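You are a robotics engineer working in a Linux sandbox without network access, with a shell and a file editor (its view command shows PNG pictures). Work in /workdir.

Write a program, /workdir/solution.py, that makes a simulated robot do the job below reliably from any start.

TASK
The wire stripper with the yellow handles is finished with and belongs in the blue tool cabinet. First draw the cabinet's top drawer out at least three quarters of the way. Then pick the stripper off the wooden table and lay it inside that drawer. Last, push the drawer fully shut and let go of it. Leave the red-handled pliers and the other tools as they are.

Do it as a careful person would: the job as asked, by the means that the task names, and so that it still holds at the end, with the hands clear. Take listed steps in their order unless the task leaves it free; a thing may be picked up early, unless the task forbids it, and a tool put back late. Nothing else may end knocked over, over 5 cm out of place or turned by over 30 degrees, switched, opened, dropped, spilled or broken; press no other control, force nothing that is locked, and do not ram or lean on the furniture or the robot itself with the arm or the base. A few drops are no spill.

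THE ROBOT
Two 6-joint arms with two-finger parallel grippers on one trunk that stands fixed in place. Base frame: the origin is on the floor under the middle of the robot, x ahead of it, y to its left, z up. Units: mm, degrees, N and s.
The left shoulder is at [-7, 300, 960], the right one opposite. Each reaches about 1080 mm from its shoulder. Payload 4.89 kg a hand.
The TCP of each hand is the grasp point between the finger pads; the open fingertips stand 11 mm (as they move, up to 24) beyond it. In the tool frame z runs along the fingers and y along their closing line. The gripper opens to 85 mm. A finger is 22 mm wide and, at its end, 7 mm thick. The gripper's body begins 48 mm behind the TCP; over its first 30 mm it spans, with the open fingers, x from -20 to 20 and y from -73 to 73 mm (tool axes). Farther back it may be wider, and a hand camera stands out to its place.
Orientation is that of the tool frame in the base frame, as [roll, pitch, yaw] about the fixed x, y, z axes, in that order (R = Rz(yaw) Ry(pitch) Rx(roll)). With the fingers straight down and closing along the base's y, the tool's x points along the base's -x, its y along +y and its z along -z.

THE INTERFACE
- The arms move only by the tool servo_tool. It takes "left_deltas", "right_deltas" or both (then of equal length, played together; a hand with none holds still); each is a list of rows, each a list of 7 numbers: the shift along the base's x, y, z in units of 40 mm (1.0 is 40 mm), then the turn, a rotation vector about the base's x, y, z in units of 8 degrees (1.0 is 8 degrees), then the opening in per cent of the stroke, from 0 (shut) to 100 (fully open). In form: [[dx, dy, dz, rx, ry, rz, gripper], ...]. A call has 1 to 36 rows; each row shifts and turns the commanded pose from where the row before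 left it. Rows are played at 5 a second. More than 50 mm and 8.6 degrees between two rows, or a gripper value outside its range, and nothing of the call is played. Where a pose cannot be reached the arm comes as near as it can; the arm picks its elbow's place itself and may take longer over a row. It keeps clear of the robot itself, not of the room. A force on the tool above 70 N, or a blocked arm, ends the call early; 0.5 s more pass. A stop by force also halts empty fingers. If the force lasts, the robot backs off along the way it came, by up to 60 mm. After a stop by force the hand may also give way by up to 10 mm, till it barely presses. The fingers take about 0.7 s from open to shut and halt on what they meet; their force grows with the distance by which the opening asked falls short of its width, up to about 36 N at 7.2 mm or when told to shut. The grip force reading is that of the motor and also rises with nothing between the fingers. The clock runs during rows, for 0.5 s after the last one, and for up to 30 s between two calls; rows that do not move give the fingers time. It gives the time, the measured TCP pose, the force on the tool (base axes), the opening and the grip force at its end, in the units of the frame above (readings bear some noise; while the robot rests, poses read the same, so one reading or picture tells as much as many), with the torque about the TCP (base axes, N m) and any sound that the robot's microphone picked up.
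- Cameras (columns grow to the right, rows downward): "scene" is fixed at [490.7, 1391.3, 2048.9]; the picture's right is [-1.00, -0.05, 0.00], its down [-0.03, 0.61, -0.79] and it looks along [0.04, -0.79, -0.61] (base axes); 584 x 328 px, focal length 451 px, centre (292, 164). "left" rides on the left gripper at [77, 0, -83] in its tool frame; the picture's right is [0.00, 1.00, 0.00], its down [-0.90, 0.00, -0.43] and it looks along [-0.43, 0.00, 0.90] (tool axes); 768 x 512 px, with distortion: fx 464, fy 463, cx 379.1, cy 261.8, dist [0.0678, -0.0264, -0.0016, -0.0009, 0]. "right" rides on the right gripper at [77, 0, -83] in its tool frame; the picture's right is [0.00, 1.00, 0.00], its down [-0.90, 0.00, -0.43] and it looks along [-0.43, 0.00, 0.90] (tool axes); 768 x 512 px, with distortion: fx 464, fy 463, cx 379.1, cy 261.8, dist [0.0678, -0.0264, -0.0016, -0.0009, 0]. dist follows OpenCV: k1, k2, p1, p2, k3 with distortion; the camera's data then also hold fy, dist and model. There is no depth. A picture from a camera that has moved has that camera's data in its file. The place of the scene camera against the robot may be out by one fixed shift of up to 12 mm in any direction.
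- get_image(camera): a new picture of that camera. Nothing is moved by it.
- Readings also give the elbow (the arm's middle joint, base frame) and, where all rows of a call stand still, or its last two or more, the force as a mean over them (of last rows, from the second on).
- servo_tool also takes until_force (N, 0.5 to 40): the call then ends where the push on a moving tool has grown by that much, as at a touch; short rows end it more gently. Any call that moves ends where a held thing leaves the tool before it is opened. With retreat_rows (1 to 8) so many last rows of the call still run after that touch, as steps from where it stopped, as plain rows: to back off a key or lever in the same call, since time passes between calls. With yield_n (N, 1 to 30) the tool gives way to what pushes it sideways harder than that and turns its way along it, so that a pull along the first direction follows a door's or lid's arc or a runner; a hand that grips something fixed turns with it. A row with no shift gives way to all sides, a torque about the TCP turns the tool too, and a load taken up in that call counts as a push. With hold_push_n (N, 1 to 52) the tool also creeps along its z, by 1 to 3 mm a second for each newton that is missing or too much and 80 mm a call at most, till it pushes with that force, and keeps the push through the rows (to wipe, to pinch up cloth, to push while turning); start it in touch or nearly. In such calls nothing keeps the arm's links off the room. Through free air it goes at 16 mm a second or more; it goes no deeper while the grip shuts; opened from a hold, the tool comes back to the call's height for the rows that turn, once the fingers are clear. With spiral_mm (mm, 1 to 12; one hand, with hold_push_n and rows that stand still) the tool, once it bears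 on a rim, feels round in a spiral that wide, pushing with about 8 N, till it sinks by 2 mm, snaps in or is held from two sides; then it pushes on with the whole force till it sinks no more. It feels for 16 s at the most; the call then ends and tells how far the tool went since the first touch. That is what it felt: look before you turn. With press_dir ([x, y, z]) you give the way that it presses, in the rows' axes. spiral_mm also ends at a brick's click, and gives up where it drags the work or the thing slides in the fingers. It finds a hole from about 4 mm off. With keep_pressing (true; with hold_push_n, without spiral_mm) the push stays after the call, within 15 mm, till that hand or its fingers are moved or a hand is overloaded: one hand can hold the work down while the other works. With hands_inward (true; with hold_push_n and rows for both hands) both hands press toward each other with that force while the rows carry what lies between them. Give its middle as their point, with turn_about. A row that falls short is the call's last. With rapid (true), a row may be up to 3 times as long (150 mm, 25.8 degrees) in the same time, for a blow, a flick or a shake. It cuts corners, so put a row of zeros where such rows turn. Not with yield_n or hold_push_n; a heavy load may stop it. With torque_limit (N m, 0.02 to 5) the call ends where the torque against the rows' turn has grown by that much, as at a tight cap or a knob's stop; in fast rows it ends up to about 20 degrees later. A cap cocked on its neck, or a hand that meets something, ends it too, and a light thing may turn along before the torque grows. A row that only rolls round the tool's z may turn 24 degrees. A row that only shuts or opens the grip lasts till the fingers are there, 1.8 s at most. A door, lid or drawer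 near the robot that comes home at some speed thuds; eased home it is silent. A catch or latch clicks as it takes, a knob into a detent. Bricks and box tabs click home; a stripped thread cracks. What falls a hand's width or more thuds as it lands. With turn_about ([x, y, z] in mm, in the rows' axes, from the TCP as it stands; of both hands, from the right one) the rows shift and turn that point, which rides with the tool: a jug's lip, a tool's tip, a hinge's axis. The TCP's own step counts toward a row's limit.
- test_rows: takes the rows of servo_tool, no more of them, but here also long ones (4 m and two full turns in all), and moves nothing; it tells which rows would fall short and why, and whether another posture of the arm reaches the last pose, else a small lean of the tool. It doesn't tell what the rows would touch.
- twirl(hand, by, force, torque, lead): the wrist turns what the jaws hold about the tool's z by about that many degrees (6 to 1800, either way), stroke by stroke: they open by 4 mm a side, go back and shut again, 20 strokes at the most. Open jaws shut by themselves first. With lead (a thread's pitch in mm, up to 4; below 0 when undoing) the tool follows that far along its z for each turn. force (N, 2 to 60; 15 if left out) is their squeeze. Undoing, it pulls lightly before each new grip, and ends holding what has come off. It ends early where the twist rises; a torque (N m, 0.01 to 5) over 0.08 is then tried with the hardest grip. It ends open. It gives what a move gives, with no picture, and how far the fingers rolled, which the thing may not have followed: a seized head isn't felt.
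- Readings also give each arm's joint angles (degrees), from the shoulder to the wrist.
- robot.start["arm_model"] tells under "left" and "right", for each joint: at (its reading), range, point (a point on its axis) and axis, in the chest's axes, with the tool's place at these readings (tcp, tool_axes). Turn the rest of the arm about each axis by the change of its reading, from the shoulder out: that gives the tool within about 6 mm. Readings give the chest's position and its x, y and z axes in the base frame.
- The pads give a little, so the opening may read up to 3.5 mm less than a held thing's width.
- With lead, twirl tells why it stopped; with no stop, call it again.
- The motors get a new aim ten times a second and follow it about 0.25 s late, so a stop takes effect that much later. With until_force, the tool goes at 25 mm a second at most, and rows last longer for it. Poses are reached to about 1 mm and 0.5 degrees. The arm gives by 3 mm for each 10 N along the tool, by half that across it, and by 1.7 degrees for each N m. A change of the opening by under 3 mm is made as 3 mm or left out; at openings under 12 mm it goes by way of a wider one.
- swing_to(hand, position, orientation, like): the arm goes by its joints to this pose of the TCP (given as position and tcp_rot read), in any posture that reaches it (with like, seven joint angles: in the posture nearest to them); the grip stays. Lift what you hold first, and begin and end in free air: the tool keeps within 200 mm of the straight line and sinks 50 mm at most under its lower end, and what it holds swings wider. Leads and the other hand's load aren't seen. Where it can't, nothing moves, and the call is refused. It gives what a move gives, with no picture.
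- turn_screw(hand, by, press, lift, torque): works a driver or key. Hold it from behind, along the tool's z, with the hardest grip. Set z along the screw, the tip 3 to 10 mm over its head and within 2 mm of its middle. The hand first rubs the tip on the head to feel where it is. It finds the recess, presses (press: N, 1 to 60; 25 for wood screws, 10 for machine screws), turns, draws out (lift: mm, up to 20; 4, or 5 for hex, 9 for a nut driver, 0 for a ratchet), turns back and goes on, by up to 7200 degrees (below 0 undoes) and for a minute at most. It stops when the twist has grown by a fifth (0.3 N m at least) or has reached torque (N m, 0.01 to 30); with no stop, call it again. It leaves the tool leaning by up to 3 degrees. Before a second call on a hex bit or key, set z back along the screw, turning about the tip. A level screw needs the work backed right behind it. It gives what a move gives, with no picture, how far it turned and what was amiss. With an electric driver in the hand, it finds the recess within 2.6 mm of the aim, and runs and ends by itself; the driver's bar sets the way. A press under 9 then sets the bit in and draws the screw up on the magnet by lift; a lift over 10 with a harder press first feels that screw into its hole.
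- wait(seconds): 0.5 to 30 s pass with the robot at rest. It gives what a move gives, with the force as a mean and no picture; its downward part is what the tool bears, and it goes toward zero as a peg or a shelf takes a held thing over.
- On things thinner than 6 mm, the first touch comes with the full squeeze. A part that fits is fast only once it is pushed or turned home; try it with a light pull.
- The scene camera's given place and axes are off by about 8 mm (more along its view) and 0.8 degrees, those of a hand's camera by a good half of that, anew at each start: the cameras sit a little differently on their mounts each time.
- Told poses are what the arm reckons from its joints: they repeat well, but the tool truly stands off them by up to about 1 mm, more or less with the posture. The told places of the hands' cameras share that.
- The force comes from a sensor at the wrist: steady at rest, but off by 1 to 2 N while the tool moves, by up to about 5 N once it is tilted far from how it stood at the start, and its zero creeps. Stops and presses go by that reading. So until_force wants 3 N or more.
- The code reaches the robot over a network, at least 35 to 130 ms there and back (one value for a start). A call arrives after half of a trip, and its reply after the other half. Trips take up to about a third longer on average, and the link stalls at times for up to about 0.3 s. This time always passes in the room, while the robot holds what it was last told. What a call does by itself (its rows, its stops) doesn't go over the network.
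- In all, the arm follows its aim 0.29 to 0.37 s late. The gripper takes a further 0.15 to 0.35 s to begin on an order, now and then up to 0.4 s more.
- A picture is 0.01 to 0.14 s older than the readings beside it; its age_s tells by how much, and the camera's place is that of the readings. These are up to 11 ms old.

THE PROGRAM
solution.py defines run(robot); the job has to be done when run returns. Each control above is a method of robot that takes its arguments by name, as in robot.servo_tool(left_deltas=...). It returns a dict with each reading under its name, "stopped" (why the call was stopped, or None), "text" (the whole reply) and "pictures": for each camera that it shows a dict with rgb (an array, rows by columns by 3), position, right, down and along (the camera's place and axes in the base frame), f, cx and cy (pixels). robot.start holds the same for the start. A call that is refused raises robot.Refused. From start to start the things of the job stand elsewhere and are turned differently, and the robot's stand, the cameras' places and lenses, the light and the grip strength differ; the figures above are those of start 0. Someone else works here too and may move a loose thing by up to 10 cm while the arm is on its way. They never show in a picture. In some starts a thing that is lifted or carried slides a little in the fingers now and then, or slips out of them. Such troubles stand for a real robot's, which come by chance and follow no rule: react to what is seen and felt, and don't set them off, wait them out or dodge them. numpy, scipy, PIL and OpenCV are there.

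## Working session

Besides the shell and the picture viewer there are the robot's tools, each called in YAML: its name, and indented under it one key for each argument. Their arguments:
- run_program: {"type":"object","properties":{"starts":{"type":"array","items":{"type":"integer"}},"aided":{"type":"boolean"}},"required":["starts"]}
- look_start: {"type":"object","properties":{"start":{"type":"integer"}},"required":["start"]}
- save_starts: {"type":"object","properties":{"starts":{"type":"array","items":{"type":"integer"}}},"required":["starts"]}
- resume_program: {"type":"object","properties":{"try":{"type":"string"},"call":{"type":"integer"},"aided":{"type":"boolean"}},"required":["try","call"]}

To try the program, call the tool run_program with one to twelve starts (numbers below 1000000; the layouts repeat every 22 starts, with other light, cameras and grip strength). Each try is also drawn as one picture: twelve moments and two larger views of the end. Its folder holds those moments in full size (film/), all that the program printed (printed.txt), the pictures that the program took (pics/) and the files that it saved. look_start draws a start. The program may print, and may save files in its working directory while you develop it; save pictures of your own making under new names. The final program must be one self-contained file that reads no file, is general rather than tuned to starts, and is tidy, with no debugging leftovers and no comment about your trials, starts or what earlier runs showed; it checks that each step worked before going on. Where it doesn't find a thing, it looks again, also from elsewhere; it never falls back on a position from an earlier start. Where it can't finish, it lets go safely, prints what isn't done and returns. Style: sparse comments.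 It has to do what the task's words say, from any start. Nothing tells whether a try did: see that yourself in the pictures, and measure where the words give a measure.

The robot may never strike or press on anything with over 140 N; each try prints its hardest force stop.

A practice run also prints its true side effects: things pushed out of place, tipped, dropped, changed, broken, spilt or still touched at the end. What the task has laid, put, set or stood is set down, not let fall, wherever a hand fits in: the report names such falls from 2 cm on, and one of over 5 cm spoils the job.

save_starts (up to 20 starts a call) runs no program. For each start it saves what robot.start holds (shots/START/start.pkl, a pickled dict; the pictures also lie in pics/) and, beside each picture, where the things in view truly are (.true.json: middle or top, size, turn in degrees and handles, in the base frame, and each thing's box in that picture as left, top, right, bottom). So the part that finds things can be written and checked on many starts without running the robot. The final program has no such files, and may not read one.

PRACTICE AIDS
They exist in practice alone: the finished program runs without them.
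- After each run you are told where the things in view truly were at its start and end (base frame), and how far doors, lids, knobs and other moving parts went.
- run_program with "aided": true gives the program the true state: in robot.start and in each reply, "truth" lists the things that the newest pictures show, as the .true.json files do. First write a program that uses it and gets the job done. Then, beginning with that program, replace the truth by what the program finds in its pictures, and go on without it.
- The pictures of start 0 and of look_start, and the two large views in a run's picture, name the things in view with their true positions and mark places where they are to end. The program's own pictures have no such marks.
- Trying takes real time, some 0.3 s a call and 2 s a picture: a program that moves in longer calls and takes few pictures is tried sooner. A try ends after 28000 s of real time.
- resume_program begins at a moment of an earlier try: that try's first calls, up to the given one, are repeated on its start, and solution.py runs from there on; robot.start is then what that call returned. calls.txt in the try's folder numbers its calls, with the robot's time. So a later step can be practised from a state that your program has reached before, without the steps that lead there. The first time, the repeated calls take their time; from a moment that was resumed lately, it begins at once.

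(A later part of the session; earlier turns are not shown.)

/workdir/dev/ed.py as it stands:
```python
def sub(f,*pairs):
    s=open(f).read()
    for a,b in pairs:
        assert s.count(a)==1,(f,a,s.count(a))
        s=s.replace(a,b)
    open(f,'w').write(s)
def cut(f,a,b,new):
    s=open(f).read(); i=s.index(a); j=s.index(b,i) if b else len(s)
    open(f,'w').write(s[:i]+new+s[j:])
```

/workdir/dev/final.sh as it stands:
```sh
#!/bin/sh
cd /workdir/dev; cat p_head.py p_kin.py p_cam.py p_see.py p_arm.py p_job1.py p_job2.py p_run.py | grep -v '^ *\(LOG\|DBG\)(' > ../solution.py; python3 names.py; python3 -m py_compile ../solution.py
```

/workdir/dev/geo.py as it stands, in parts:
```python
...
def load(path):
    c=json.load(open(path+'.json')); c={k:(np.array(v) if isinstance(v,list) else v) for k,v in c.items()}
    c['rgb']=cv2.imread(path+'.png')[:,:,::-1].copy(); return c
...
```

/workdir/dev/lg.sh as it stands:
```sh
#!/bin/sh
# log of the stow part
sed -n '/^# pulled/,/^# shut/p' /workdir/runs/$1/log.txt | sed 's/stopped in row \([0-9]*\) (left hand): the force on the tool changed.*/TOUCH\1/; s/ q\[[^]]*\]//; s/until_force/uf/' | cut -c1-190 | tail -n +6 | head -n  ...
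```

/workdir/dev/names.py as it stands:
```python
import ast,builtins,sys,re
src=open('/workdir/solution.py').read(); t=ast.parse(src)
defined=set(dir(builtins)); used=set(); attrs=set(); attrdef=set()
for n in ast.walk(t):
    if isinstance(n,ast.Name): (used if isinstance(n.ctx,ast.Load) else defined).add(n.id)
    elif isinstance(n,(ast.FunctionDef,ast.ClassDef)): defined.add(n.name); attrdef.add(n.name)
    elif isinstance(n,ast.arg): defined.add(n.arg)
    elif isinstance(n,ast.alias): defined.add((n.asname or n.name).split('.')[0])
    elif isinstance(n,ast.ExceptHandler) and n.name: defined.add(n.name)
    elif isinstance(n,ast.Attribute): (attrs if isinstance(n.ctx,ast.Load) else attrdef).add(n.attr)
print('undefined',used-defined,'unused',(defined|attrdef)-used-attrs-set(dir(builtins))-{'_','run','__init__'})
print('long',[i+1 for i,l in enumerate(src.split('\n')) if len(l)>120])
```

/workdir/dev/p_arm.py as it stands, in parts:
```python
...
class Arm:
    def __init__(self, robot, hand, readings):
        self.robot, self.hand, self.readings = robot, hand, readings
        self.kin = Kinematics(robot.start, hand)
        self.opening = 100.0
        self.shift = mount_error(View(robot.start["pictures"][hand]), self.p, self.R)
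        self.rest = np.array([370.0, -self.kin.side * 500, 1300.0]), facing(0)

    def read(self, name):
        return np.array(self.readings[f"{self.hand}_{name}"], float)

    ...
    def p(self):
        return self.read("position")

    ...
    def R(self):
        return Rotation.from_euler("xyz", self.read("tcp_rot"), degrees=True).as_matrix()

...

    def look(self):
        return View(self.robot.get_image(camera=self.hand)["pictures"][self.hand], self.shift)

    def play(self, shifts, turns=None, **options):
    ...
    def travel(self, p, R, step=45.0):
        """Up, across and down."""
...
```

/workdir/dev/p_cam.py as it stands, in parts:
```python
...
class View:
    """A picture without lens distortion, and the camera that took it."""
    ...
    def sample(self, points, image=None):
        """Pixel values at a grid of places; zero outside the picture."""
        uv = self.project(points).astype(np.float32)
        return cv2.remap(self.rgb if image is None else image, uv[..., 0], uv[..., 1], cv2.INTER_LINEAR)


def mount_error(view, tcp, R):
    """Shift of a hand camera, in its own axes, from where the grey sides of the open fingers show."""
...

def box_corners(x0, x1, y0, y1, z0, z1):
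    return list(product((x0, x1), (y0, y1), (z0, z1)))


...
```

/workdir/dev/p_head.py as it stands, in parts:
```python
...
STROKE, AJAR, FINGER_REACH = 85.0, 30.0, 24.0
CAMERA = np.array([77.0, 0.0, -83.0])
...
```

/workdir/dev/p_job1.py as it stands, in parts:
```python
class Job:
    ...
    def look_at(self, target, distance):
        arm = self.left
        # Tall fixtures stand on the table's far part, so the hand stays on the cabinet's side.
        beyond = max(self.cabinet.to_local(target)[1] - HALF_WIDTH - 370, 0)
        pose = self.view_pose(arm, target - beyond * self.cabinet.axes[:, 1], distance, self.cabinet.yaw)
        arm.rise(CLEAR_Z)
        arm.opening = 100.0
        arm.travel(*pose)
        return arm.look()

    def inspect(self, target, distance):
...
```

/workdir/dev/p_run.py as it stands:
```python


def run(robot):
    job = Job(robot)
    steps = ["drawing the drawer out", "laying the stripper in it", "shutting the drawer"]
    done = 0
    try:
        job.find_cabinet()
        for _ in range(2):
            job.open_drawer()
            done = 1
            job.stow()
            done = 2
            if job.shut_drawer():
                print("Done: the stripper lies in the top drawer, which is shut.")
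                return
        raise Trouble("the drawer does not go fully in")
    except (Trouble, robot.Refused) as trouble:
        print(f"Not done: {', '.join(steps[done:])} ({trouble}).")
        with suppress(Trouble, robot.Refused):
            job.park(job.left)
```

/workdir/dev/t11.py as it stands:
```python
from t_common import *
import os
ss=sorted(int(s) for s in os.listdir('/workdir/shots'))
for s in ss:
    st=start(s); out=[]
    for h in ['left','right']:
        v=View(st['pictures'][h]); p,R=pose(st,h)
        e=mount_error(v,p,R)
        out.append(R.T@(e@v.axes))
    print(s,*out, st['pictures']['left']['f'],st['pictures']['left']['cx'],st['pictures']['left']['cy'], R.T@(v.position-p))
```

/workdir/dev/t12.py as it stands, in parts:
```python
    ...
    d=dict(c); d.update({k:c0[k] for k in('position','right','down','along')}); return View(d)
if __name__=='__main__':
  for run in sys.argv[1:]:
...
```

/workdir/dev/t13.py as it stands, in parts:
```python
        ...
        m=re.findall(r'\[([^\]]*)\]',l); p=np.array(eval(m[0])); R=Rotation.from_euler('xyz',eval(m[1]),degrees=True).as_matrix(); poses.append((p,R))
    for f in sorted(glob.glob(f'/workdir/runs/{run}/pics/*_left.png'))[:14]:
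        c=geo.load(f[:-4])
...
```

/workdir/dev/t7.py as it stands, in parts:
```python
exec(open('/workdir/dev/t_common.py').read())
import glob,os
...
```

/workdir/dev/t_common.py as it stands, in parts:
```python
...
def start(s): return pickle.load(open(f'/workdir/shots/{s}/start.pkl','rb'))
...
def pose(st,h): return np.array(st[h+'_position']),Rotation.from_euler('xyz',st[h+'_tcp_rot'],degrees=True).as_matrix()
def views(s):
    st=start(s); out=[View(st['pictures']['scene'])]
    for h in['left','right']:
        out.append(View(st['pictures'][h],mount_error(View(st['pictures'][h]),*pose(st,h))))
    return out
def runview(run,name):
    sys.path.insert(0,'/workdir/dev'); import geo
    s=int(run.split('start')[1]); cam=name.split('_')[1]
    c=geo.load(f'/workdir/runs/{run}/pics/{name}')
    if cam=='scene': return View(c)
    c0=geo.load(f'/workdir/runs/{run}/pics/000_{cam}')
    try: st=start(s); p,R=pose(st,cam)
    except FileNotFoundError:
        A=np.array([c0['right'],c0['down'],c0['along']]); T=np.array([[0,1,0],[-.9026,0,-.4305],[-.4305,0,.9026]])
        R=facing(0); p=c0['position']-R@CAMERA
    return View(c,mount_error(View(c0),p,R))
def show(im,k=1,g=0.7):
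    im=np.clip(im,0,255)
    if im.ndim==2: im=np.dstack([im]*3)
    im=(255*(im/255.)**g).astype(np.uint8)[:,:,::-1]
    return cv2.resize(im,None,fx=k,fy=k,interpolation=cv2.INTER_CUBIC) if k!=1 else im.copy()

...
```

```bash
cd /workdir/dev; ls ../runs | tr '\n' ' '; cat > t14.py <<'E'
from t_common import *
import geo,glob,os,re
AX=np.array([[0,1,0],[-.9026,0,-.4305],[-.4305,0,.9026]])
def tview(c):
    d=dict(c); d.update(position=CAMERA,right=AX[0],down=AX[1],along=AX[2]); return View(d)
def shots(run,n=9):
    out=[]
    for f in sorted(glob.glob(f'/workdir/runs/{run}/pics/*_left.png'))[:n]:
        out.append(tview(geo.load(f[:-4])))
    return out
def rect(v,img,e,k=0.2):
    ys, zs = np.arange(-70, 70, k), np.arange(-50, 22, k)
    Z, Y = np.meshgrid(zs, ys, indexing="ij")
    return v.sample(np.stack([np.full_like(Y, 11.), Y, Z], -1)-e,img)[::-1]
if __name__=='__main__':
    acc=[]
    for run in sorted(os.listdir('/workdir/runs')):
        if run[:3] not in('018','020'): continue
        V=shots(run,8); m=np.exp(np.mean([np.log(v.rgb+10) for v in V],0))-10
        v=deepcopy(V[0]); v.rgb=m.astype(np.float32)
        e=mount_error(v,np.zeros(3),np.eye(3))@AX; e0=mount_error(V[0],np.zeros(3),np.eye(3))@AX
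        print(run,e,e0)
        acc.append(rect(v,v.rgb,e))
    im=np.median(acc,0)
    out=show(im,2,0.6)
    for y in range(-70,70,5): cv2.putText(out,str(y),(int((y+70)*10),12),0,0.4,(0,255,0)); cv2.line(out,(int((y+70)*10),0),(int((y+70)*10),25),(0,255,0))
    for z in range(-50,22,5): cv2.putText(out,str(z),(0,int((21.8-z)*10)),0,0.4,(0,255,0)); cv2.line(out,(0,int((21.8-z)*10)),(40,int((21.8-z)*10)),(0,255,0))
    cv2.imwrite('m.png',out)
E
python3 t14.py
```

```text
003_start0 004_start0 005_start0 006_start0 006_start12 006_start19 006_start2 007_start19 008_start11 008_start17 008_start19 008_start21 008_start5 008_start8 009_start19 010_start11 010_start19 010_start5 011_start11 012_start22 012_start23 012_start25 012_start26 012_start28 012_start29 012_start31 012_start32 012_start34 012_start35 012_start36 012_start37 013_start32 014_start32 015_start23 015_start32 016_start23 016_start32 017_start0 017_start17 017_start2 017_start21 017_start5 017_start8 018_start38 018_start40 018_start42 018_start43 018_start44 018_start46 018_start47 018_start52 018_start55 018_start61 018_start63 018_start64 019_start23 019_start42 019_start45 020_start110 020_start111 020_start112 020_start113 020_start114 020_start115 020_start116 020_start117 020_start118 020_start119 020_start120 020_start121 021_start111 021_start118 018_start38 [-1.9  5.1  2.8] [-1.9  5.1  2.8]
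018_start40 [ 0.2 -0.2 -2.2] [ 0.2 -0.2 -2.4]
018_start42 [ 2.6  1.  -4.3] [ 2.6  1.  -4.3]
018_start43 [ 3.5  0.1 -3.2] [ 3.5  0.1 -3.2]
018_start44 [-5.5 -1.6  3.4] [-5.5 -1.6  3. ]
018_start46 [  3.1   1.4 -11.1] [  3.    1.4 -11.6]
018_start47 [ 3.  -4.5 -5.7] [ 3.  -4.5 -5.7]
018_start52 [ 3.9 -1.1 -3.5] [ 3.9 -1.1 -3.1]
018_start55 [-2.8  4.3  4.7] [-2.8  4.3  4.6]
018_start61 [-7.8  0.   4.6] [-7.5 -0.2  4.2]
018_start63 [ 1.1  0.7 -0.4] [1.1 0.7 0.3]
018_start64 [ 4.   1.2 -1. ] [ 4.   1.2 -0.3]
020_start110 [-2.2 -1.7 -4.5] [-2.2 -1.7 -4.8]
020_start111 [-5.7  0.4 -1.8] [  8.4  11.2 -16.6]
020_start112 [-3.3 -1.3  3.3] [-3.3 -1.3  2.7]
020_start113 [-4.  -5.1  8.6] [-4.  -5.1  8.6]
020_start114 [-3.4  1.8 -1.2] [-3.5  1.7 -0.7]
020_start115 [-5.6  0.6 -1.3] [-5.6  0.5 -0.6]
020_start116 [-3.1 -2.8  3.9] [-3.1 -2.8  3.8]
020_start117 [-0.9 -1.5  5.7] [-0.9 -1.5  5.7]
020_start118 [-0.1  1.6  6.3] [-0.1  1.7  6.6]
020_start119 [-4.4 -1.4  1.5] [-4.4 -1.4  1.8]
020_start120 [-5.7  1.5  0.2] [-5.6  1.6  0.1]
020_start121 [-5.1 -1.7 -0.3] [-5.1 -1.7  0.2]
```

View /workdir/dev/m.png

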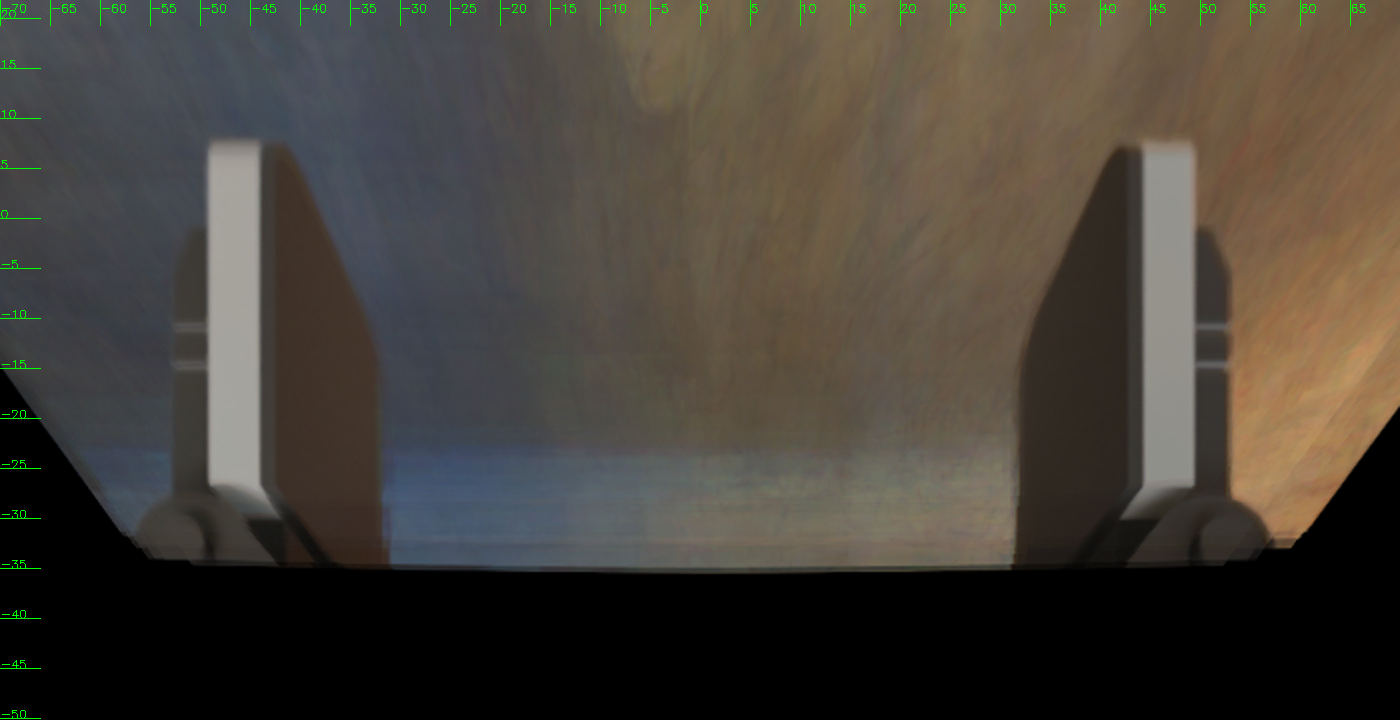

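```bash
cd /workdir/dev; cat > mount_new.py <<'E'
def mount_error(view, tcp, R, shots):
    """Shift of a hand camera, in its own axes, that puts the open fingers' edges where its shots show them."""
    # Edges of a finger's grey side and of its dark pad in the tool frame, and the way in which they get lighter.
    lines = [((11, 44.2, -24), (11, 44.2, 5), (0, 1, 0), 12), ((11, 49.3, -24), (11, 49.3, -3), (0, -1, 0), 10),
             ((11, 45.5, 7.4), (11, 48, 7.4), (0, 0, -2), 3), ((11, 47.5, -27), (11, 48.5, -27), (0, 0, 2), 2),
             ((8, 42.5, 8.7), (-6, 42.5, 8.7), (0, 0, 2), 4)]
    edges = np.vstack([np.linspace([a, way], [b, way], n) for a, b, way, n in lines])
    places, lighter = np.vstack([edges, edges * [1, -1, 1]]).transpose(1, 0, 2)
    light = np.mean([np.log(shot.rgb.mean(2) + 10) for shot in shots], 0)
    light = cv2.GaussianBlur(light, (0, 0), 1.0)
    error = np.zeros(3)
    for step, reach, count in ((1.2, 1.3, 13), (0.25, 0.5, 8)):
        errors = error + step * np.array(list(product(range(-count, count + 1), repeat=3)))
        a, b = (view.sample(tcp + (places + s * lighter - errors[:, None]) @ R.T, light) for s in (reach, -reach))
        error = errors[(np.clip(a - b, -0.1, 0.8) * (b > 0)).sum(1).argmax()]
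    return view.axes @ R @ error
E
cat > t15.py <<'E'
from t14 import *
old=mount_error
exec(open('mount_new.py').read())
Z,I=np.zeros(3),np.eye(3)
from multiprocessing import Pool
def one(run):
    V=shots(run,8)
    if len(V)<8: return run,None
    t=time.time(); e=mount_error(V[0],Z,I,V)@AX; t=time.time()-t
    m=np.exp(np.mean([np.log(v.rgb+10) for v in V],0))-10; v=deepcopy(V[0]); v.rgb=m.astype(np.float32)
    eo=old(v,Z,I)@AX
    singles=np.array([mount_error(v,Z,I,[v])@AX for v in V])
    part=np.array([mount_error(V[0],Z,I,V[:k])@AX for k in (2,3,6,7)])
    return run,(e,eo,abs(singles-e).max(1),abs(part-e).max(1),t)
runs=[r for r in sorted(os.listdir('/workdir/runs')) if r[:3] in('012','017','018','019','020')]
with Pool(4) as p:
    for run,r in p.map(one,runs):
        if r: print(run,r[0],r[0]-r[1],'single',r[2],'part',r[3],round(r[4],2))
E
nproc; time python3 t15.py
```

```text
2
012_start22 [-4.6 -1.9 -3.2] [-0.1 -0.1 -0.3] single [ 0.3  0.3  0.5  0.3  0.3 15.7 17.3 18.3] part [0.3 0.1 0.2 0. ] 0.61
012_start23 [-5.6  0.2  8. ] [-0.1  0.1 -1.1] single [ 0.3  0.3  1.   0.2  0.2 15.6 23.9  9.8] part [0.3 0.3 0.  0. ] 0.59
012_start25 [ 1.7  0.9 -5. ] [-0.  -0.1 -0.6] single [ 0.3  0.8  0.2  0.3  0.5 17.8 11.8 18.8] part [0.5 0.5 0.8 0.3] 0.51
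012_start26 [-2.5  6.   5.3] [ 0.1  0.  -1. ] single [ 0.3  0.3  1.3  0.3  0.4 12.8 20.6 22.1] part [0.3 0.3 0.2 0. ] 0.65
012_start28 [-8.2  0.5  2.9] [  4.7   3.6 -13. ] single [ 0.3  0.5  1.4  0.3  0.3 13.6  6.1  9.6] part [0.3 0.5 0.3 0. ] 0.53
012_start29 [ 1.9  1.7 -3.6] [-0.1 -0.  -0.7] single [ 0.5  0.7  1.2  0.5  0.  15.6 10.1  7.2] part [0.5 0.3 0.5 0.2] 0.5
012_start31 [-0.5 -2.1 -2.6] [-0.1  0.1 -1.1] single [ 0.3  0.5  1.1  0.3  0.2 18.5 12.  14. ] part [0.3 0.5 0.3 0.3] 0.62
012_start32 [ 2.2  7.4 -4.3] [-0.1 -0.1 -0.7] single [ 0.3  0.8  1.1  0.5  0.5 19.4 11.6 22.8] part [0.5 0.5 0.5 0.3] 0.51
012_start34 [1.2 6.2 4.9] [-0.1 -0.1 -0.2] single [ 0.5  0.8  0.5  0.8  0.8 23.1 22.1 21. ] part [0.8 0.3 0.5 0. ] 0.53
012_start35 [ 7.9 -0.5 -9.6] [ 0.1 -0.1 -0.5] single [ 0.3  0.3  0.4  0.2  0.2 15.8  6.  14.9] part [0.3 0.3 0.3 0. ] 0.59
012_start36 [ 4.8 -3.6 -5.5] [ 0.1 -0.  -0.9] single [ 0.3  0.3  1.1  0.3  0.3  6.7 20.2 20.4] part [0.3 0.3 0.3 0. ] 0.49
012_start37 [-2.9 -2.1  6.8] [ 0.1 -0.1 -0.9] single [ 0.1  0.3  1.5  0.2  0.2 17.  20.5 11.4] part [0.3 0.3 0.3 0. ] 0.47
017_start0 [ 4.8 -3.3 -7.7] [ 0.2  0.1 -0.6] single [0.3 0.5 0.9 0.3 0.1 0.3 0.2 0.3] part [0.5 0.5 0.5 0.2] 0.5
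017_start17 [-5.5 -0.2  5.5] [ 0.3 -0.  -1.2] single [0.3 0.3 1.  0.3 0.3 0.3 0.5 0.3] part [0.3 0.3 0.  0. ] 0.75
017_start2 [ 3.1 -1.2 -4.5] [ 0.1  0.1 -0.9] single [0.3 0.5 0.5 0.  0.5 0.1 0.1 0.1] part [0.2 0.5 0.3 0.1] 0.7
017_start21 [ 0.3 -0.2 -1. ] [ 0.4 -0.  -1. ] single [0.3 0.  1.7 1.8 0.3 0.2 0.  0. ] part [0.  0.3 0.  0. ] 0.53
017_start5 [-0.3  4.3  2.4] [ 0.4  0.  -1.3] single [0.3 0.3 0.7 0.3 0.1 0.2 0.2 0.1] part [0.3 0.3 0.3 0. ] 0.73
017_start8 [ 0.3 -1.4 -5.8] [ 0.4 -0.  -1.3] single [0.3 0.3 1.7 0.5 0.5 0.3 0.3 0.3] part [0.3 0.  0.  0. ] 0.69
018_start38 [-1.7  4.8  1.7] [ 0.2 -0.3 -1.2] single [0.3 0.1 1.4 0.1 0.4 0.  0.  0.5] part [0.1 0.1 0.  0. ] 0.49
018_start40 [ 0.5 -0.2 -2.9] [ 0.3 -0.  -0.7] single [0.6 0.3 0.3 0.3 0.3 0.3 0.3 0.3] part [0.3 0.3 0.2 0.1] 0.72
018_start42 [ 2.9  0.9 -5.3] [ 0.3 -0.  -0.9] single [0.3 0.1 0.3 0.1 0.3 0.3 0.3 0.1] part [0.1 0.1 0.  0. ] 0.75
018_start43 [ 4.1  0.  -4.3] [ 0.6 -0.1 -1.1] single [0.2 0.2 1.9 1.6 0.5 0.2 0.5 0.3] part [0.2 0.2 0.  0. ] 0.58
018_start44 [-5.3 -1.9  2.2] [ 0.2 -0.3 -1.2] single [0.1 0.2 1.2 0.8 0.3 0.3 0.1 0.1] part [0.1 0.1 0.  0. ] 0.26
018_start46 [  3.2   1.2 -12. ] [ 0.  -0.2 -0.9] single [0.  0.3 0.  0.3 0.2 0.  0.2 0.1] part [0.  0.  0.  0.1] 0.25
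018_start47 [ 3.4 -4.5 -6.5] [ 0.3 -0.1 -0.7] single [0.3 0.3 1.4 0.3 1.6 0.3 0.3 0.3] part [0.3 0.  0.  0. ] 0.24
018_start52 [ 4.3 -1.2 -4.3] [ 0.4 -0.1 -0.8] single [0.  0.2 1.6 0.3 0.3 0.8 0.2 0.1] part [0.1 0.1 0.  0. ] 0.25
018_start55 [-2.7  4.3  3.6] [ 0.2  0.  -1.1] single [0.5 0.3 1.7 0.3 0.1 0.3 0.5 0.3] part [0.3 0.  0.  0. ] 0.5
018_start61 [-7.5 -0.2  3.4] [ 0.3 -0.3 -1.2] single [0.2 0.2 1.8 0.3 0.3 0.  0.  0.3] part [0. 0. 0. 0.] 0.63
018_start63 [ 1.5  0.7 -0.5] [ 0.4 -0.  -0.1] single [0.8 0.3 0.2 0.3 0.3 0.3 0.3 0.3] part [0.  0.  0.1 0. ] 0.5
018_start64 [ 4.3  1.2 -0.9] [ 0.3 -0.   0.1] single [0.3 0.3 0.4 0.2 0.5 0.4 0.3 0.3] part [0.3 0.3 0.  0. ] 0.49
019_start23 [-5.6  0.2  8. ] [-0.1  0.1 -1. ] single [0.3 0.3 1.2 0.1 0.3 0.3 0.2 0.2] part [0.3 0.3 0.  0. ] 0.48
019_start42 [ 2.9  0.9 -5.3] [ 0.2 -0.  -0.9] single [0.2 0.3 0.2 0.1 0.5 0.  0.2 0. ] part [0.1 0.1 0.1 0.1] 0.5
019_start45 [ 1.9 -2.1  2.4] [ 0.2  0.1 -1.1] single [0.2 0.  0.8 0.8 0.1 0.3 0.3 0.2] part [0. 0. 0. 0.] 0.52
020_start110 [-1.9 -1.7 -5.8] [ 0.3 -0.  -1.3] single [0.2 0.3 0.5 0.3 0.5 0.  0.3 0.3] part [0.1 0.  0.  0. ] 0.48
020_start111 [-5.5  0.2 -2.4] [ 0.2 -0.2 -0.6] single [0.3 0.5 0.3 0.3 0.1 0.2 0.1 0.1] part [0.5 0.2 0.3 0.3] 0.5
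020_start112 [-3.1 -1.4  2.2] [ 0.2 -0.1 -1.1] single [0.5 0.5 0.6 0.3 0.3 0.1 0.1 0. ] part [0.3 0.3 0.  0. ] 0.51
020_start113 [-3.9 -5.   7.7] [ 0.2  0.1 -0.9] single [0.3 0.  0.7 1.2 0.3 0.3 0.3 0.3] part [0.3 0.  0.  0. ] 0.57
020_start114 [-3.4  1.9 -1.7] [ 0.   0.1 -0.4] single [0.3 0.3 0.7 0.  0.  0.3 0.1 0.1] part [0.2 0.3 0.  0. ] 0.5
020_start115 [-5.3  0.7 -1.6] [ 0.3  0.1 -0.3] single [0.5 0.4 0.4 0.  0.  0.4 0.3 0.2] part [0.4 0.4 0.  0. ] 0.34
020_start116 [-2.9 -2.9  3.2] [ 0.2 -0.1 -0.8] single [0.3 0.3 1.4 1.5 1.1 0.3 0.  0.3] part [0.3 0.  0.1 0. ] 0.52
020_start117 [-0.7 -1.4  4.8] [ 0.2  0.  -0.9] single [0.3 0.1 1.  0.3 0.1 0.3 0.1 0. ] part [0.3 0.  0.  0. ] 0.28
020_start118 [0.3 1.7 6.1] [ 0.4  0.1 -0.2] single [0.8 0.  0.8 0.8 0.  0.3 0.  0.1] part [0.5 0.5 0.  0. ] 0.29
020_start119 [-4.3 -1.2  0.7] [ 0.1  0.2 -0.8] single [0.3 0.3 1.7 0.1 1.7 0.1 0.  0.3] part [0.3 0.  0.  0.2] 0.5
020_start120 [-5.5  1.4 -1. ] [ 0.2 -0.1 -1.1] single [0.2 0.  1.7 0.  0.3 0.5 0.3 0.1] part [0.2 0.  0.  0. ] 0.25
020_start121 [-4.8 -1.6 -0.3] [0.3 0.1 0.1] single [0.5 0.7 0.3 0.1 0.3 0.3 0.3 0.3] part [0.8 0.7 0.1 0.1] 0.25
real	1m9.397s
user	2m4.259s
sys	0m11.513s
```

```bash
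cd /workdir/dev; python3 - <<'E'
from ed import *
new=open('mount_new.py').read().replace('def mount_error(view, tcp, R, shots):','def mount_error(shots, tcp, R):')
new=new.replace('''    light = np.mean([np.log(shot.rgb.mean(2) + 10) for shot in shots], 0)
    light = cv2.GaussianBlur(light, (0, 0), 1.0)
    error = np.zeros(3)
''','''    light = cv2.GaussianBlur(np.mean([np.log(shot.rgb.mean(2) + 10) for shot in shots], 0), (0, 0), 1.0)
    view, error = shots[-1], np.zeros(3)
''')
cut('p_cam.py','def mount_error(','def box_corners',new+'\n\n')
sub('p_arm.py',
('''        self.shift = mount_error(View(robot.start["pictures"][hand]), self.p, self.R)
''','''        self.shots = [View(robot.start["pictures"][hand])]
        self.shift = mount_error(self.shots, self.p, self.R)
'''),
('''    def look(self):
        return View(self.robot.get_image(camera=self.hand)["pictures"][self.hand], self.shift)
''','''    def look(self, calibrate=False):
        picture = self.robot.get_image(camera=self.hand)["pictures"][self.hand]
        if calibrate and self.gap > STROKE - 1.5:
            self.shots.append(View(picture))
            self.shift = mount_error(self.shots, self.p, self.R)
        return View(picture, self.shift)
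'''))
sub('p_job1.py',('''        arm.travel(*pose)
        return arm.look()
''','''        arm.travel(*pose)
        return arm.look(calibrate=True)
'''))
sub('t_common.py',("mount_error(View(st['pictures'][h]),*pose(st,h))","mount_error([View(st['pictures'][h])],*pose(st,h))"),("mount_error(View(c0),p,R)","mount_error([View(c0)],p,R)"))
sub('t11.py',("mount_error(v,p,R)","mount_error([v],p,R)"))
E
python3 t11.py | cut -c1-50 | paste - - ; ls ../runs/020_start118/pics/*.png | xargs -n1 basename | tr '\n' ' '; sed -n 38,60p ../runs/020_start118/calls.txt | tr '\n' ';'
```

```text
0 [ 4.8 -3.9 -8. ] [1.7 4.8 0. ] 464.0 379.1 261.8	1 [ 0.7  1.5 -4.6] [-1.2  1.2 -6.1] 464.0 379.1 26
2 [ 3.1 -0.9 -4.3] [ 1.5 -2.9  8.4] 464.0 379.1 26	3 [-0.9 -0.3  3.1] [-3.3  1.7  3.8] 464.0 379.1 26
4 [-5.  -1.7  2.4] [ 1.9 -2.4 -9.3] 464.0 379.1 26	5 [-0.9  4.5  3.1] [ 1.4  2.4 -2.6] 464.0 379.1 26
6 [-6.7  4.8 -0.2] [  8.4   5.5 -11. ] 464.0 379.1	7 [ 4.3 -2.9 -1.9] [ 2.4 -4.1 -2.1] 464.0 379.1 26
8 [-0.2 -1.2 -5.3] [-1.5  3.4  6. ] 464.0 379.1 26	9 [-0.9  0.7  0.9] [-3.9  2.1  5. ] 464.0 379.1 26
10 [-4.6 -3.9  0.5] [-5.8  1.2  0.5] 464.0 379.1 2	11 [-2.6 -0.5  2.4] [ 4.3 -0.  -8.8] 464.0 379.1 2
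12 [ 4.3 -1.  -2.7] [ 3.9  2.7 -6.5] 464.0 379.1 2	13 [ 1.2  1.2 -2.4] [-1.7 -2.7 -1.5] 464.0 379.1 2
14 [ 2.4 -7.  -8.4] [-1.7  4.1  1.7] 464.0 379.1 2	15 [-2.2  4.3  0. ] [ 3.4  4.8 -4.8] 464.0 379.1 2
16 [-5.1 -3.9  4.3] [-1.9  1.9 -4.5] 464.0 379.1 2	17 [-6.2  0.5  5.5] [ 4.   1.  -2.4] 464.0 379.1 2
18 [-1.2  5.8 -3.4] [ 5.3 -0.5 -5.9] 464.0 379.1 2	19 [-0.5  3.6  1.5] [-2.8 -1.9 -0.7] 464.0 379.1 2
20 [ -3.4   1.5 -10.3] [1.9 3.6 6.2] 464.0 379.1 2	21 [-0.3 -0.  -0.7] [ 2.7  1.4 -4.4] 464.0 379.1 2
22 [-3.8 -1.4 -3.1] [2.6 1.4 0.7] 464.0 379.1 261.	23 [-5.   0.3  7.7] [ 2.6 -1.2 -2.4] 464.0 379.1 2
24 [-0.8  1.9 10.1] [ 0.3  4.1 -1.7] 464.0 379.1 2	25 [ 2.1  0.7 -5.2] [-0.9  1.9 -3.1] 464.0 379.1 2
26 [-2.7  6.5  5.1] [-5.2 -1.2  5.3] 464.0 379.1 2	27 [-3.8  1.9 -3.3] [-5.1 -0.5  2.7] 464.0 379.1 2
28 [-8.2  0.2  2.9] [ 1.9 -3.6 -7.9] 464.0 379.1 2	29 [ 2.4  1.9 -4.1] [ 0.9 -2.6 -1.2] 464.0 379.1 2
30 [-0.3  2.7  1.4] [-3.1 -1.9  4.3] 464.0 379.1 2	31 [-0.5 -2.6 -3.1] [-0.   3.3  3.1] 464.0 379.1 2
32 [ 2.9  7.7 -4.8] [  1.9   2.2 -10. ] 464.0 379.	33 [1.4 3.1 0.5] [-4.4  5.7  3.1] 464.0 379.1 261.
34 [1.9 6.  4.2] [ 1.5 -1.7 -0.7] 464.0 379.1 261.	35 [  7.9  -0.7 -10.5] [-1.9  3.1  3.2] 464.0 379.
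36 [ 5.3 -3.3 -5.7] [4.  3.6 3.4] 464.0 379.1 261.	37 [-2.9 -1.7  6.5] [ 1.5 -2.7 -2. ] 464.0 379.1 2
38 [-2.2  4.8  1.7] [  3.1   1.7 -14.2] 464.0 379.	39 [3.4 7.9 0.3] [ 2.8 -5.7 -0.5] 464.0 379.1 261.
110 [-2.4 -1.7 -5.5] [-0.3  6.2 -0.2] 464.0 379.1 	111 [-6.5  0.5 -3.1] [-1.7  3.6  6.8] 464.0 379.1 
112 [-2.9 -1.2  2.3] [-0.9  5.1  0.8] 464.0 379.1 	113 [-4.1 -5.1  7.5] [2.6 2.6 2.6] 464.0 379.1 261
114 [-2.9  2.4 -1.7] [-8.   2.4  3.9] 464.0 379.1 	115 [-6.7  0.5 -2.1] [ 1.2 -3.9  0.7] 464.0 379.1 
116 [-2.9 -3.1  3.3] [ 2.2 -2.6 -3.1] 464.0 379.1 	117 [-0.3 -0.9  4.6] [-2.9  0.   3.4] 464.0 379.1 
118 [-0.2  1.4  5.8] [-8.9  2.4 -2.5] 464.0 379.1 	119 [-4.1 -0.9  0.9] [-4.1 -0.5 -3.8] 464.0 379.1 
120 [-5.7  2.2 -0.9] [ 1.4  1.9 -6.7] 464.0 379.1 	121 [-4.6 -1.7 -0.7] [-3.4 -0.2  6.7] 464.0 379.1 
000_left.png 000_right.png 000_scene.png 005_left.png 029_left.png 031_left.png 033_left.png 034_scene.png 037_left.png 041_left.png 043_left.png 046_left.png 051_left.png 069_left.png 071_left.png 073_left.png 38 83.4 s servo_tool;39 85.5 s servo_tool;40 85.6 s get_image;41 86.9 s servo_tool;42 89.8 s servo_tool;43 92.6 s servo_tool;44 94.6 s servo_tool;45 97.1 s servo_tool;46 100.5 s servo_tool;47 104.2 s servo_tool;48 109.7 s servo_tool;49 111.2 s servo_tool;50 113.4 s servo_tool;51 115.5 s servo_tool;52 119.4 s servo_tool;53 119.5 s get_image;54 121.3 s servo_tool;55 121.4 s get_image;56 123.8 s servo_tool;57 123.9 s get_image;58 129.7 s servo_tool;59 133.8 s servo_tool;60 138.8 s swing_to;
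```

View /workdir/runs/020_start118/film.png

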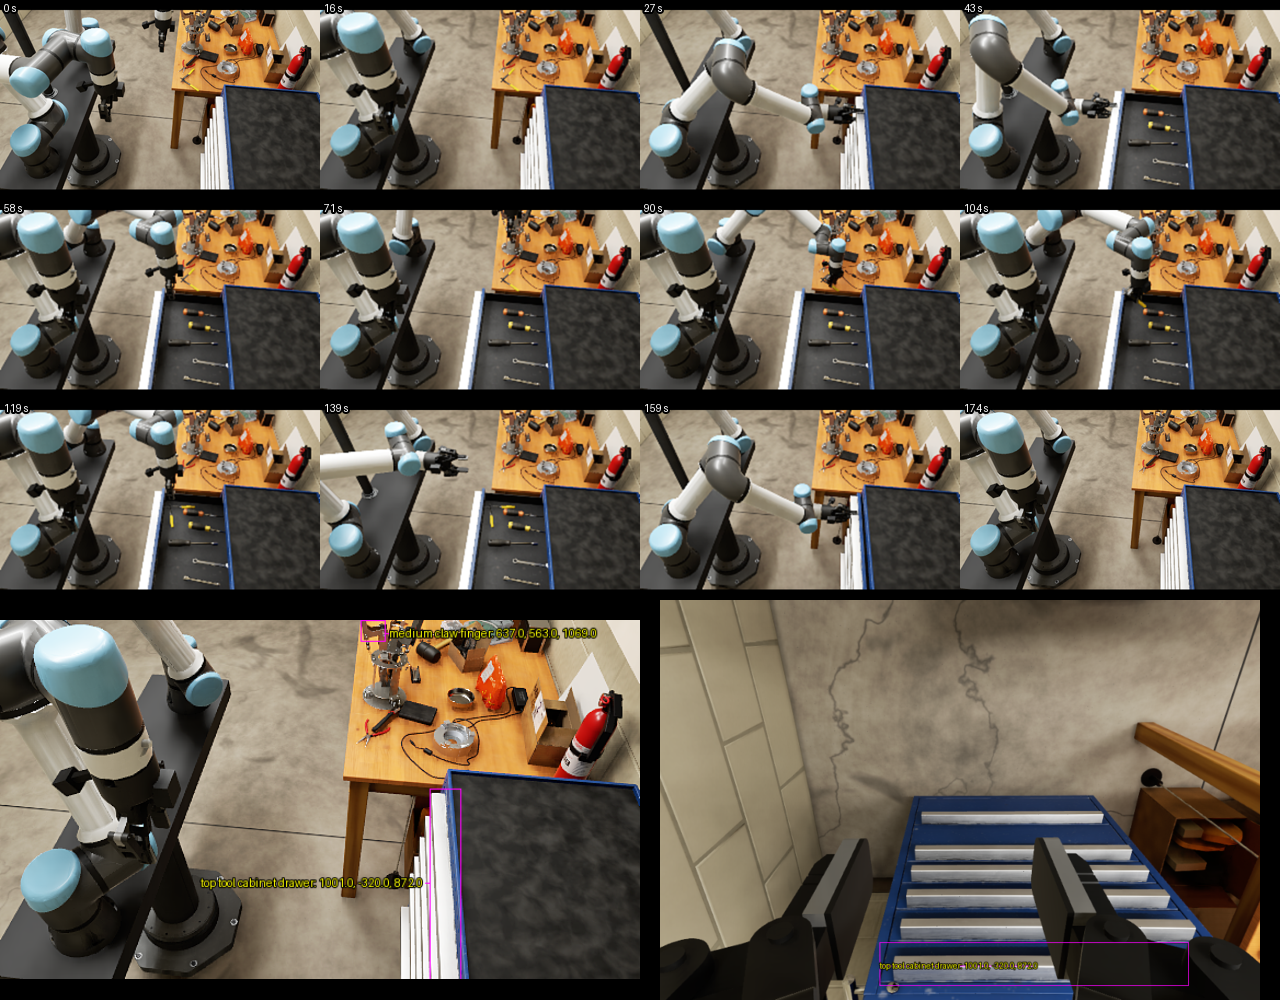

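View /workdir/runs/020_start118/pics/069_left.png

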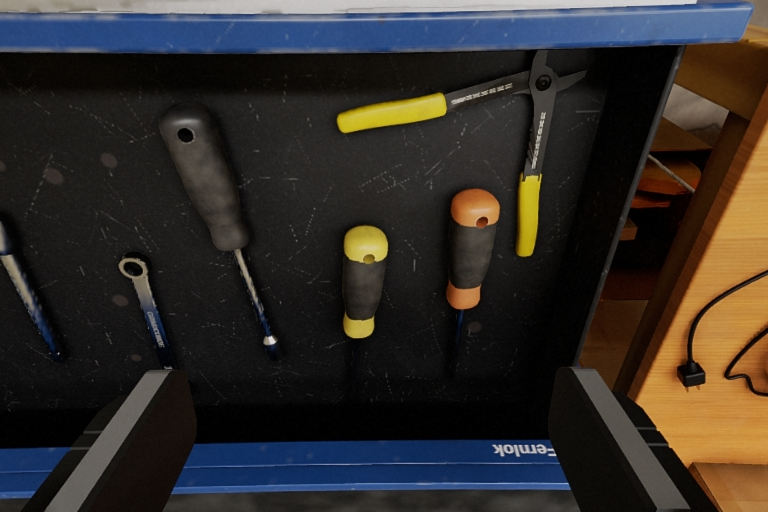

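```bash
cd /workdir/dev; ./lg.sh 021_start118 | cut -c1-150
```

```text
t55.5 l [623.3, -167.9, 1162.1] [-179.9, 9.9, -180.0] F[-0.4, 0.9, 0.1] g85.2  
t57.0 l [622.7, -168.9, 1099.7] [-179.8, 9.9, -179.9] F[-0.1, 1.0, -0.3] g85.2  
t58.9 l [568.1, -218.9, 1099.6] [-179.9, 10.0, -179.9] F[-0.1, 0.8, -0.1] g85.2  
t61.1 l [622.5, -63.7, 1099.8] [-179.7, 9.9, -179.9] F[-0.5, 1.0, 0.0] g85.2  
# fit 58.1 [ 707.  -172.4  897.3] [ 69.4  31.5 -64.7]
# fit 75.5 [ 801.9 -186.8  881.3] [-69.5  24.9  67.5]
# fit 83.9 [726.6 187.9 768. ] [-73.8  67.5   0. ]
# fit 81.7 [704.  331.3 768. ] [47.3 88.1  0. ]
# fit 53.2 [711.9 -85.6 768. ] [21.  97.8  0. ]
# fit 34.0 [807.9 -97.8 768. ] [62.  78.4  0. ]
t65.5 l [622.7, -63.5, 1116.1] [-179.8, 9.9, -179.9] F[0.1, 0.9, -0.5] g85.2  
t68.0 l [628.5, 188.0, 1216.9] [-180.0, 0.1, 179.9] F[0.1, -0.1, 0.0] g85.2  
# fit 98.0 [749.7 176.2 768. ] [-74.8  66.4   0. ]
# fit 96.0 [725.2 319.4 768. ] [49.  87.2  0. ]
t70.3 l [675.4, 243.8, 1117.1] [179.9, 0.0, 179.9] F[0.0, 0.4, 0.9] g85.2  
t71.9 l [675.2, 244.7, 1046.0] [179.9, -0.1, -179.6] F[-0.5, 0.4, 0.5] g85.2  
t73.7 l [620.4, 194.9, 1046.0] [179.8, -0.1, -179.6] F[0.0, 0.7, 1.0] g85.2  
t75.6 l [675.3, 139.4, 1045.2] [179.8, -0.1, -179.7] F[-0.6, 1.2, 0.0] g85.2  
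# fit 97.6 [747.2 176.3 768.2] [-75.   66.2   0. ]
# fit 96.4 [723.5 319.6 767.6] [48.7 87.4 -0. ]
# found False -368.6 26.8 4.4 8.2
# option 0 1 37.7 6.0 [-103.3  506.7  785. ]
# option 0 -1 37.7 6.0 [-103.3  506.7  785. ]
# option 1 1 37.7 16.0 [-122.2  622.4  785. ]
# option 1 -1 37.7 16.0 [-122.2  622.4  785. ]
t82.9 l [733.2, 188.3, 1026.5] [-179.9, 0.1, -41.5] F[-0.2, 0.3, -0.3] g29.9  
t84.8 l [733.8, 188.1, 894.7] [-179.9, 0.1, -41.5] F[0.2, 0.3, 0.2] g29.9  
t87.0 l [733.7, 188.1, 840.7] [-179.9, 0.1, -41.5] F[-0.2, 0.3, 0.3] g29.9  
# hover 97.1 [-3.6  2.6  0. ] -0.7
t88.2 l [729.3, 188.7, 839.6] [179.9, -0.2, -42.0] F[0.2, 0.6, -0.4] g29.9  
t91.2 l [729.7, 188.5, 795.9] [179.9, -0.2, -42.0] F[-0.3, 0.7, 0.2] g29.9 {'uf': 4} 
t94.0 l [729.6, 188.7, 783.6] [179.9, -0.2, -42.0] F[0.1, 0.2, 1.1] g30.4 {'uf': 4} TOUCH11
t96.1 l [729.9, 188.9, 784.2] [179.9, -0.2, -42.0] F[1.0, 0.9, 3.1] g14.5  
# gripped [ 0.7  0.2 -0.8] 14.5
t98.7 l [729.2, 188.5, 823.1] [179.8, -0.2, -42.0] F[-0.2, 0.6, -1.0] g14.5  
t102.0 l [729.1, 188.3, 1025.3] [179.8, -0.2, -42.0] F[0.2, 0.2, -1.1] g14.5  
t105.6 l [650.6, -144.5, 1024.9] [179.8, -0.2, -42.0] F[0.1, 0.9, -0.9] g14.5  
t111.5 l [650.3, -144.9, 1025.1] [179.8, -0.1, -99.8] F[0.3, 1.0, -1.0] g14.5  
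t113.5 l [651.0, -144.0, 971.6] [-179.8, 0.0, -100.3] F[-0.4, 0.3, -0.7] g14.5  
t118.6 l [651.1, -144.3, 886.2] [-179.8, 0.0, -100.3] F[0.2, 0.9, -0.7] g14.5 {'uf': 8} 
t121.5 l [650.8, -144.2, 876.2] [-179.8, 0.0, -100.3] F[-0.3, 0.7, 1.2] g14.5 {'uf': 8} TOUCH12
# down [ 0.2  0.3 -0.8] [-186.5  174.   877. ] 14.5
t123.7 l [650.8, -144.2, 876.2] [-179.8, 0.0, -100.3] F[-0.1, 0.5, 0.4] g29.9  
t125.9 l [650.8, -144.0, 925.7] [-179.8, 0.0, -100.3] F[0.2, 0.6, -0.7] g29.9  
t127.6 l [650.8, -143.7, 1025.3] [-179.7, 0.0, -100.3] F[0.3, 0.2, 0.0] g29.9  
t131.2 l [623.9, -168.9, 1100.1] [180.0, 10.0, -179.8] F[-0.2, 0.6, -0.4] g84.8  
t133.0 l [568.6, -218.5, 1100.0] [180.0, 10.1, -179.8] F[-0.2, 1.1, -0.3] g84.8  
t135.3 l [623.6, -64.4, 1099.9] [-179.9, 10.0, -179.8] F[-0.6, 0.8, -0.4] g84.8  
# fit 98.2 [ 650.5 -162.3  859.7] [16.6 98.6 -0. ]
# fit 91.3 [760.4 -67.6 862.3] [99.9  4.9  0. ]
# fit 58.4 [ 707.3 -172.8  896.6] [ 71.5  32.1 -62.1]
# fit 73.6 [ 817.  -185.7  866.1] [-67.4  37.2  63.9]
```

```bash
cd /workdir/dev; ./final.sh; cp ../solution.py sol_v4.py; grep -n -A18 'def mount_error' ../solution.py
```

```text
undefined set() unused set()
long []
202:def mount_error(shots, tcp, R):
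203-    """Shift of a hand camera, in its own axes, that puts the open fingers' edges where its shots show them."""
204-    # Edges of a finger's grey side and of its dark pad in the tool frame, and the way in which they get lighter.
205-    lines = [((11, 44.2, -24), (11, 44.2, 5), (0, 1, 0), 12), ((11, 49.3, -24), (11, 49.3, -3), (0, -1, 0), 10),
206-             ((11, 45.5, 7.4), (11, 48, 7.4), (0, 0, -2), 3), ((11, 47.5, -27), (11, 48.5, -27), (0, 0, 2), 2),
207-             ((8, 42.5, 8.7), (-6, 42.5, 8.7), (0, 0, 2), 4)]
208-    edges = np.vstack([np.linspace([a, way], [b, way], n) for a, b, way, n in lines])
209-    places, lighter = np.vstack([edges, edges * [1, -1, 1]]).transpose(1, 0, 2)
210-    light = cv2.GaussianBlur(np.mean([np.log(shot.rgb.mean(2) + 10) for shot in shots], 0), (0, 0), 1.0)
211-    view, error = shots[-1], np.zeros(3)
212-    for step, reach, count in ((1.2, 1.3, 13), (0.25, 0.5, 8)):
213-        errors = error + step * np.array(list(product(range(-count, count + 1), repeat=3)))
214-        a, b = (view.sample(tcp + (places + s * lighter - errors[:, None]) @ R.T, light) for s in (reach, -reach))
215-        error = errors[(np.clip(a - b, -0.1, 0.8) * (b > 0)).sum(1).argmax()]
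216-    return view.axes @ R @ error
217-
218-
219-def box_corners(x0, x1, y0, y1, z0, z1):
220-    return list(product((x0, x1), (y0, y1), (z0, z1)))
```

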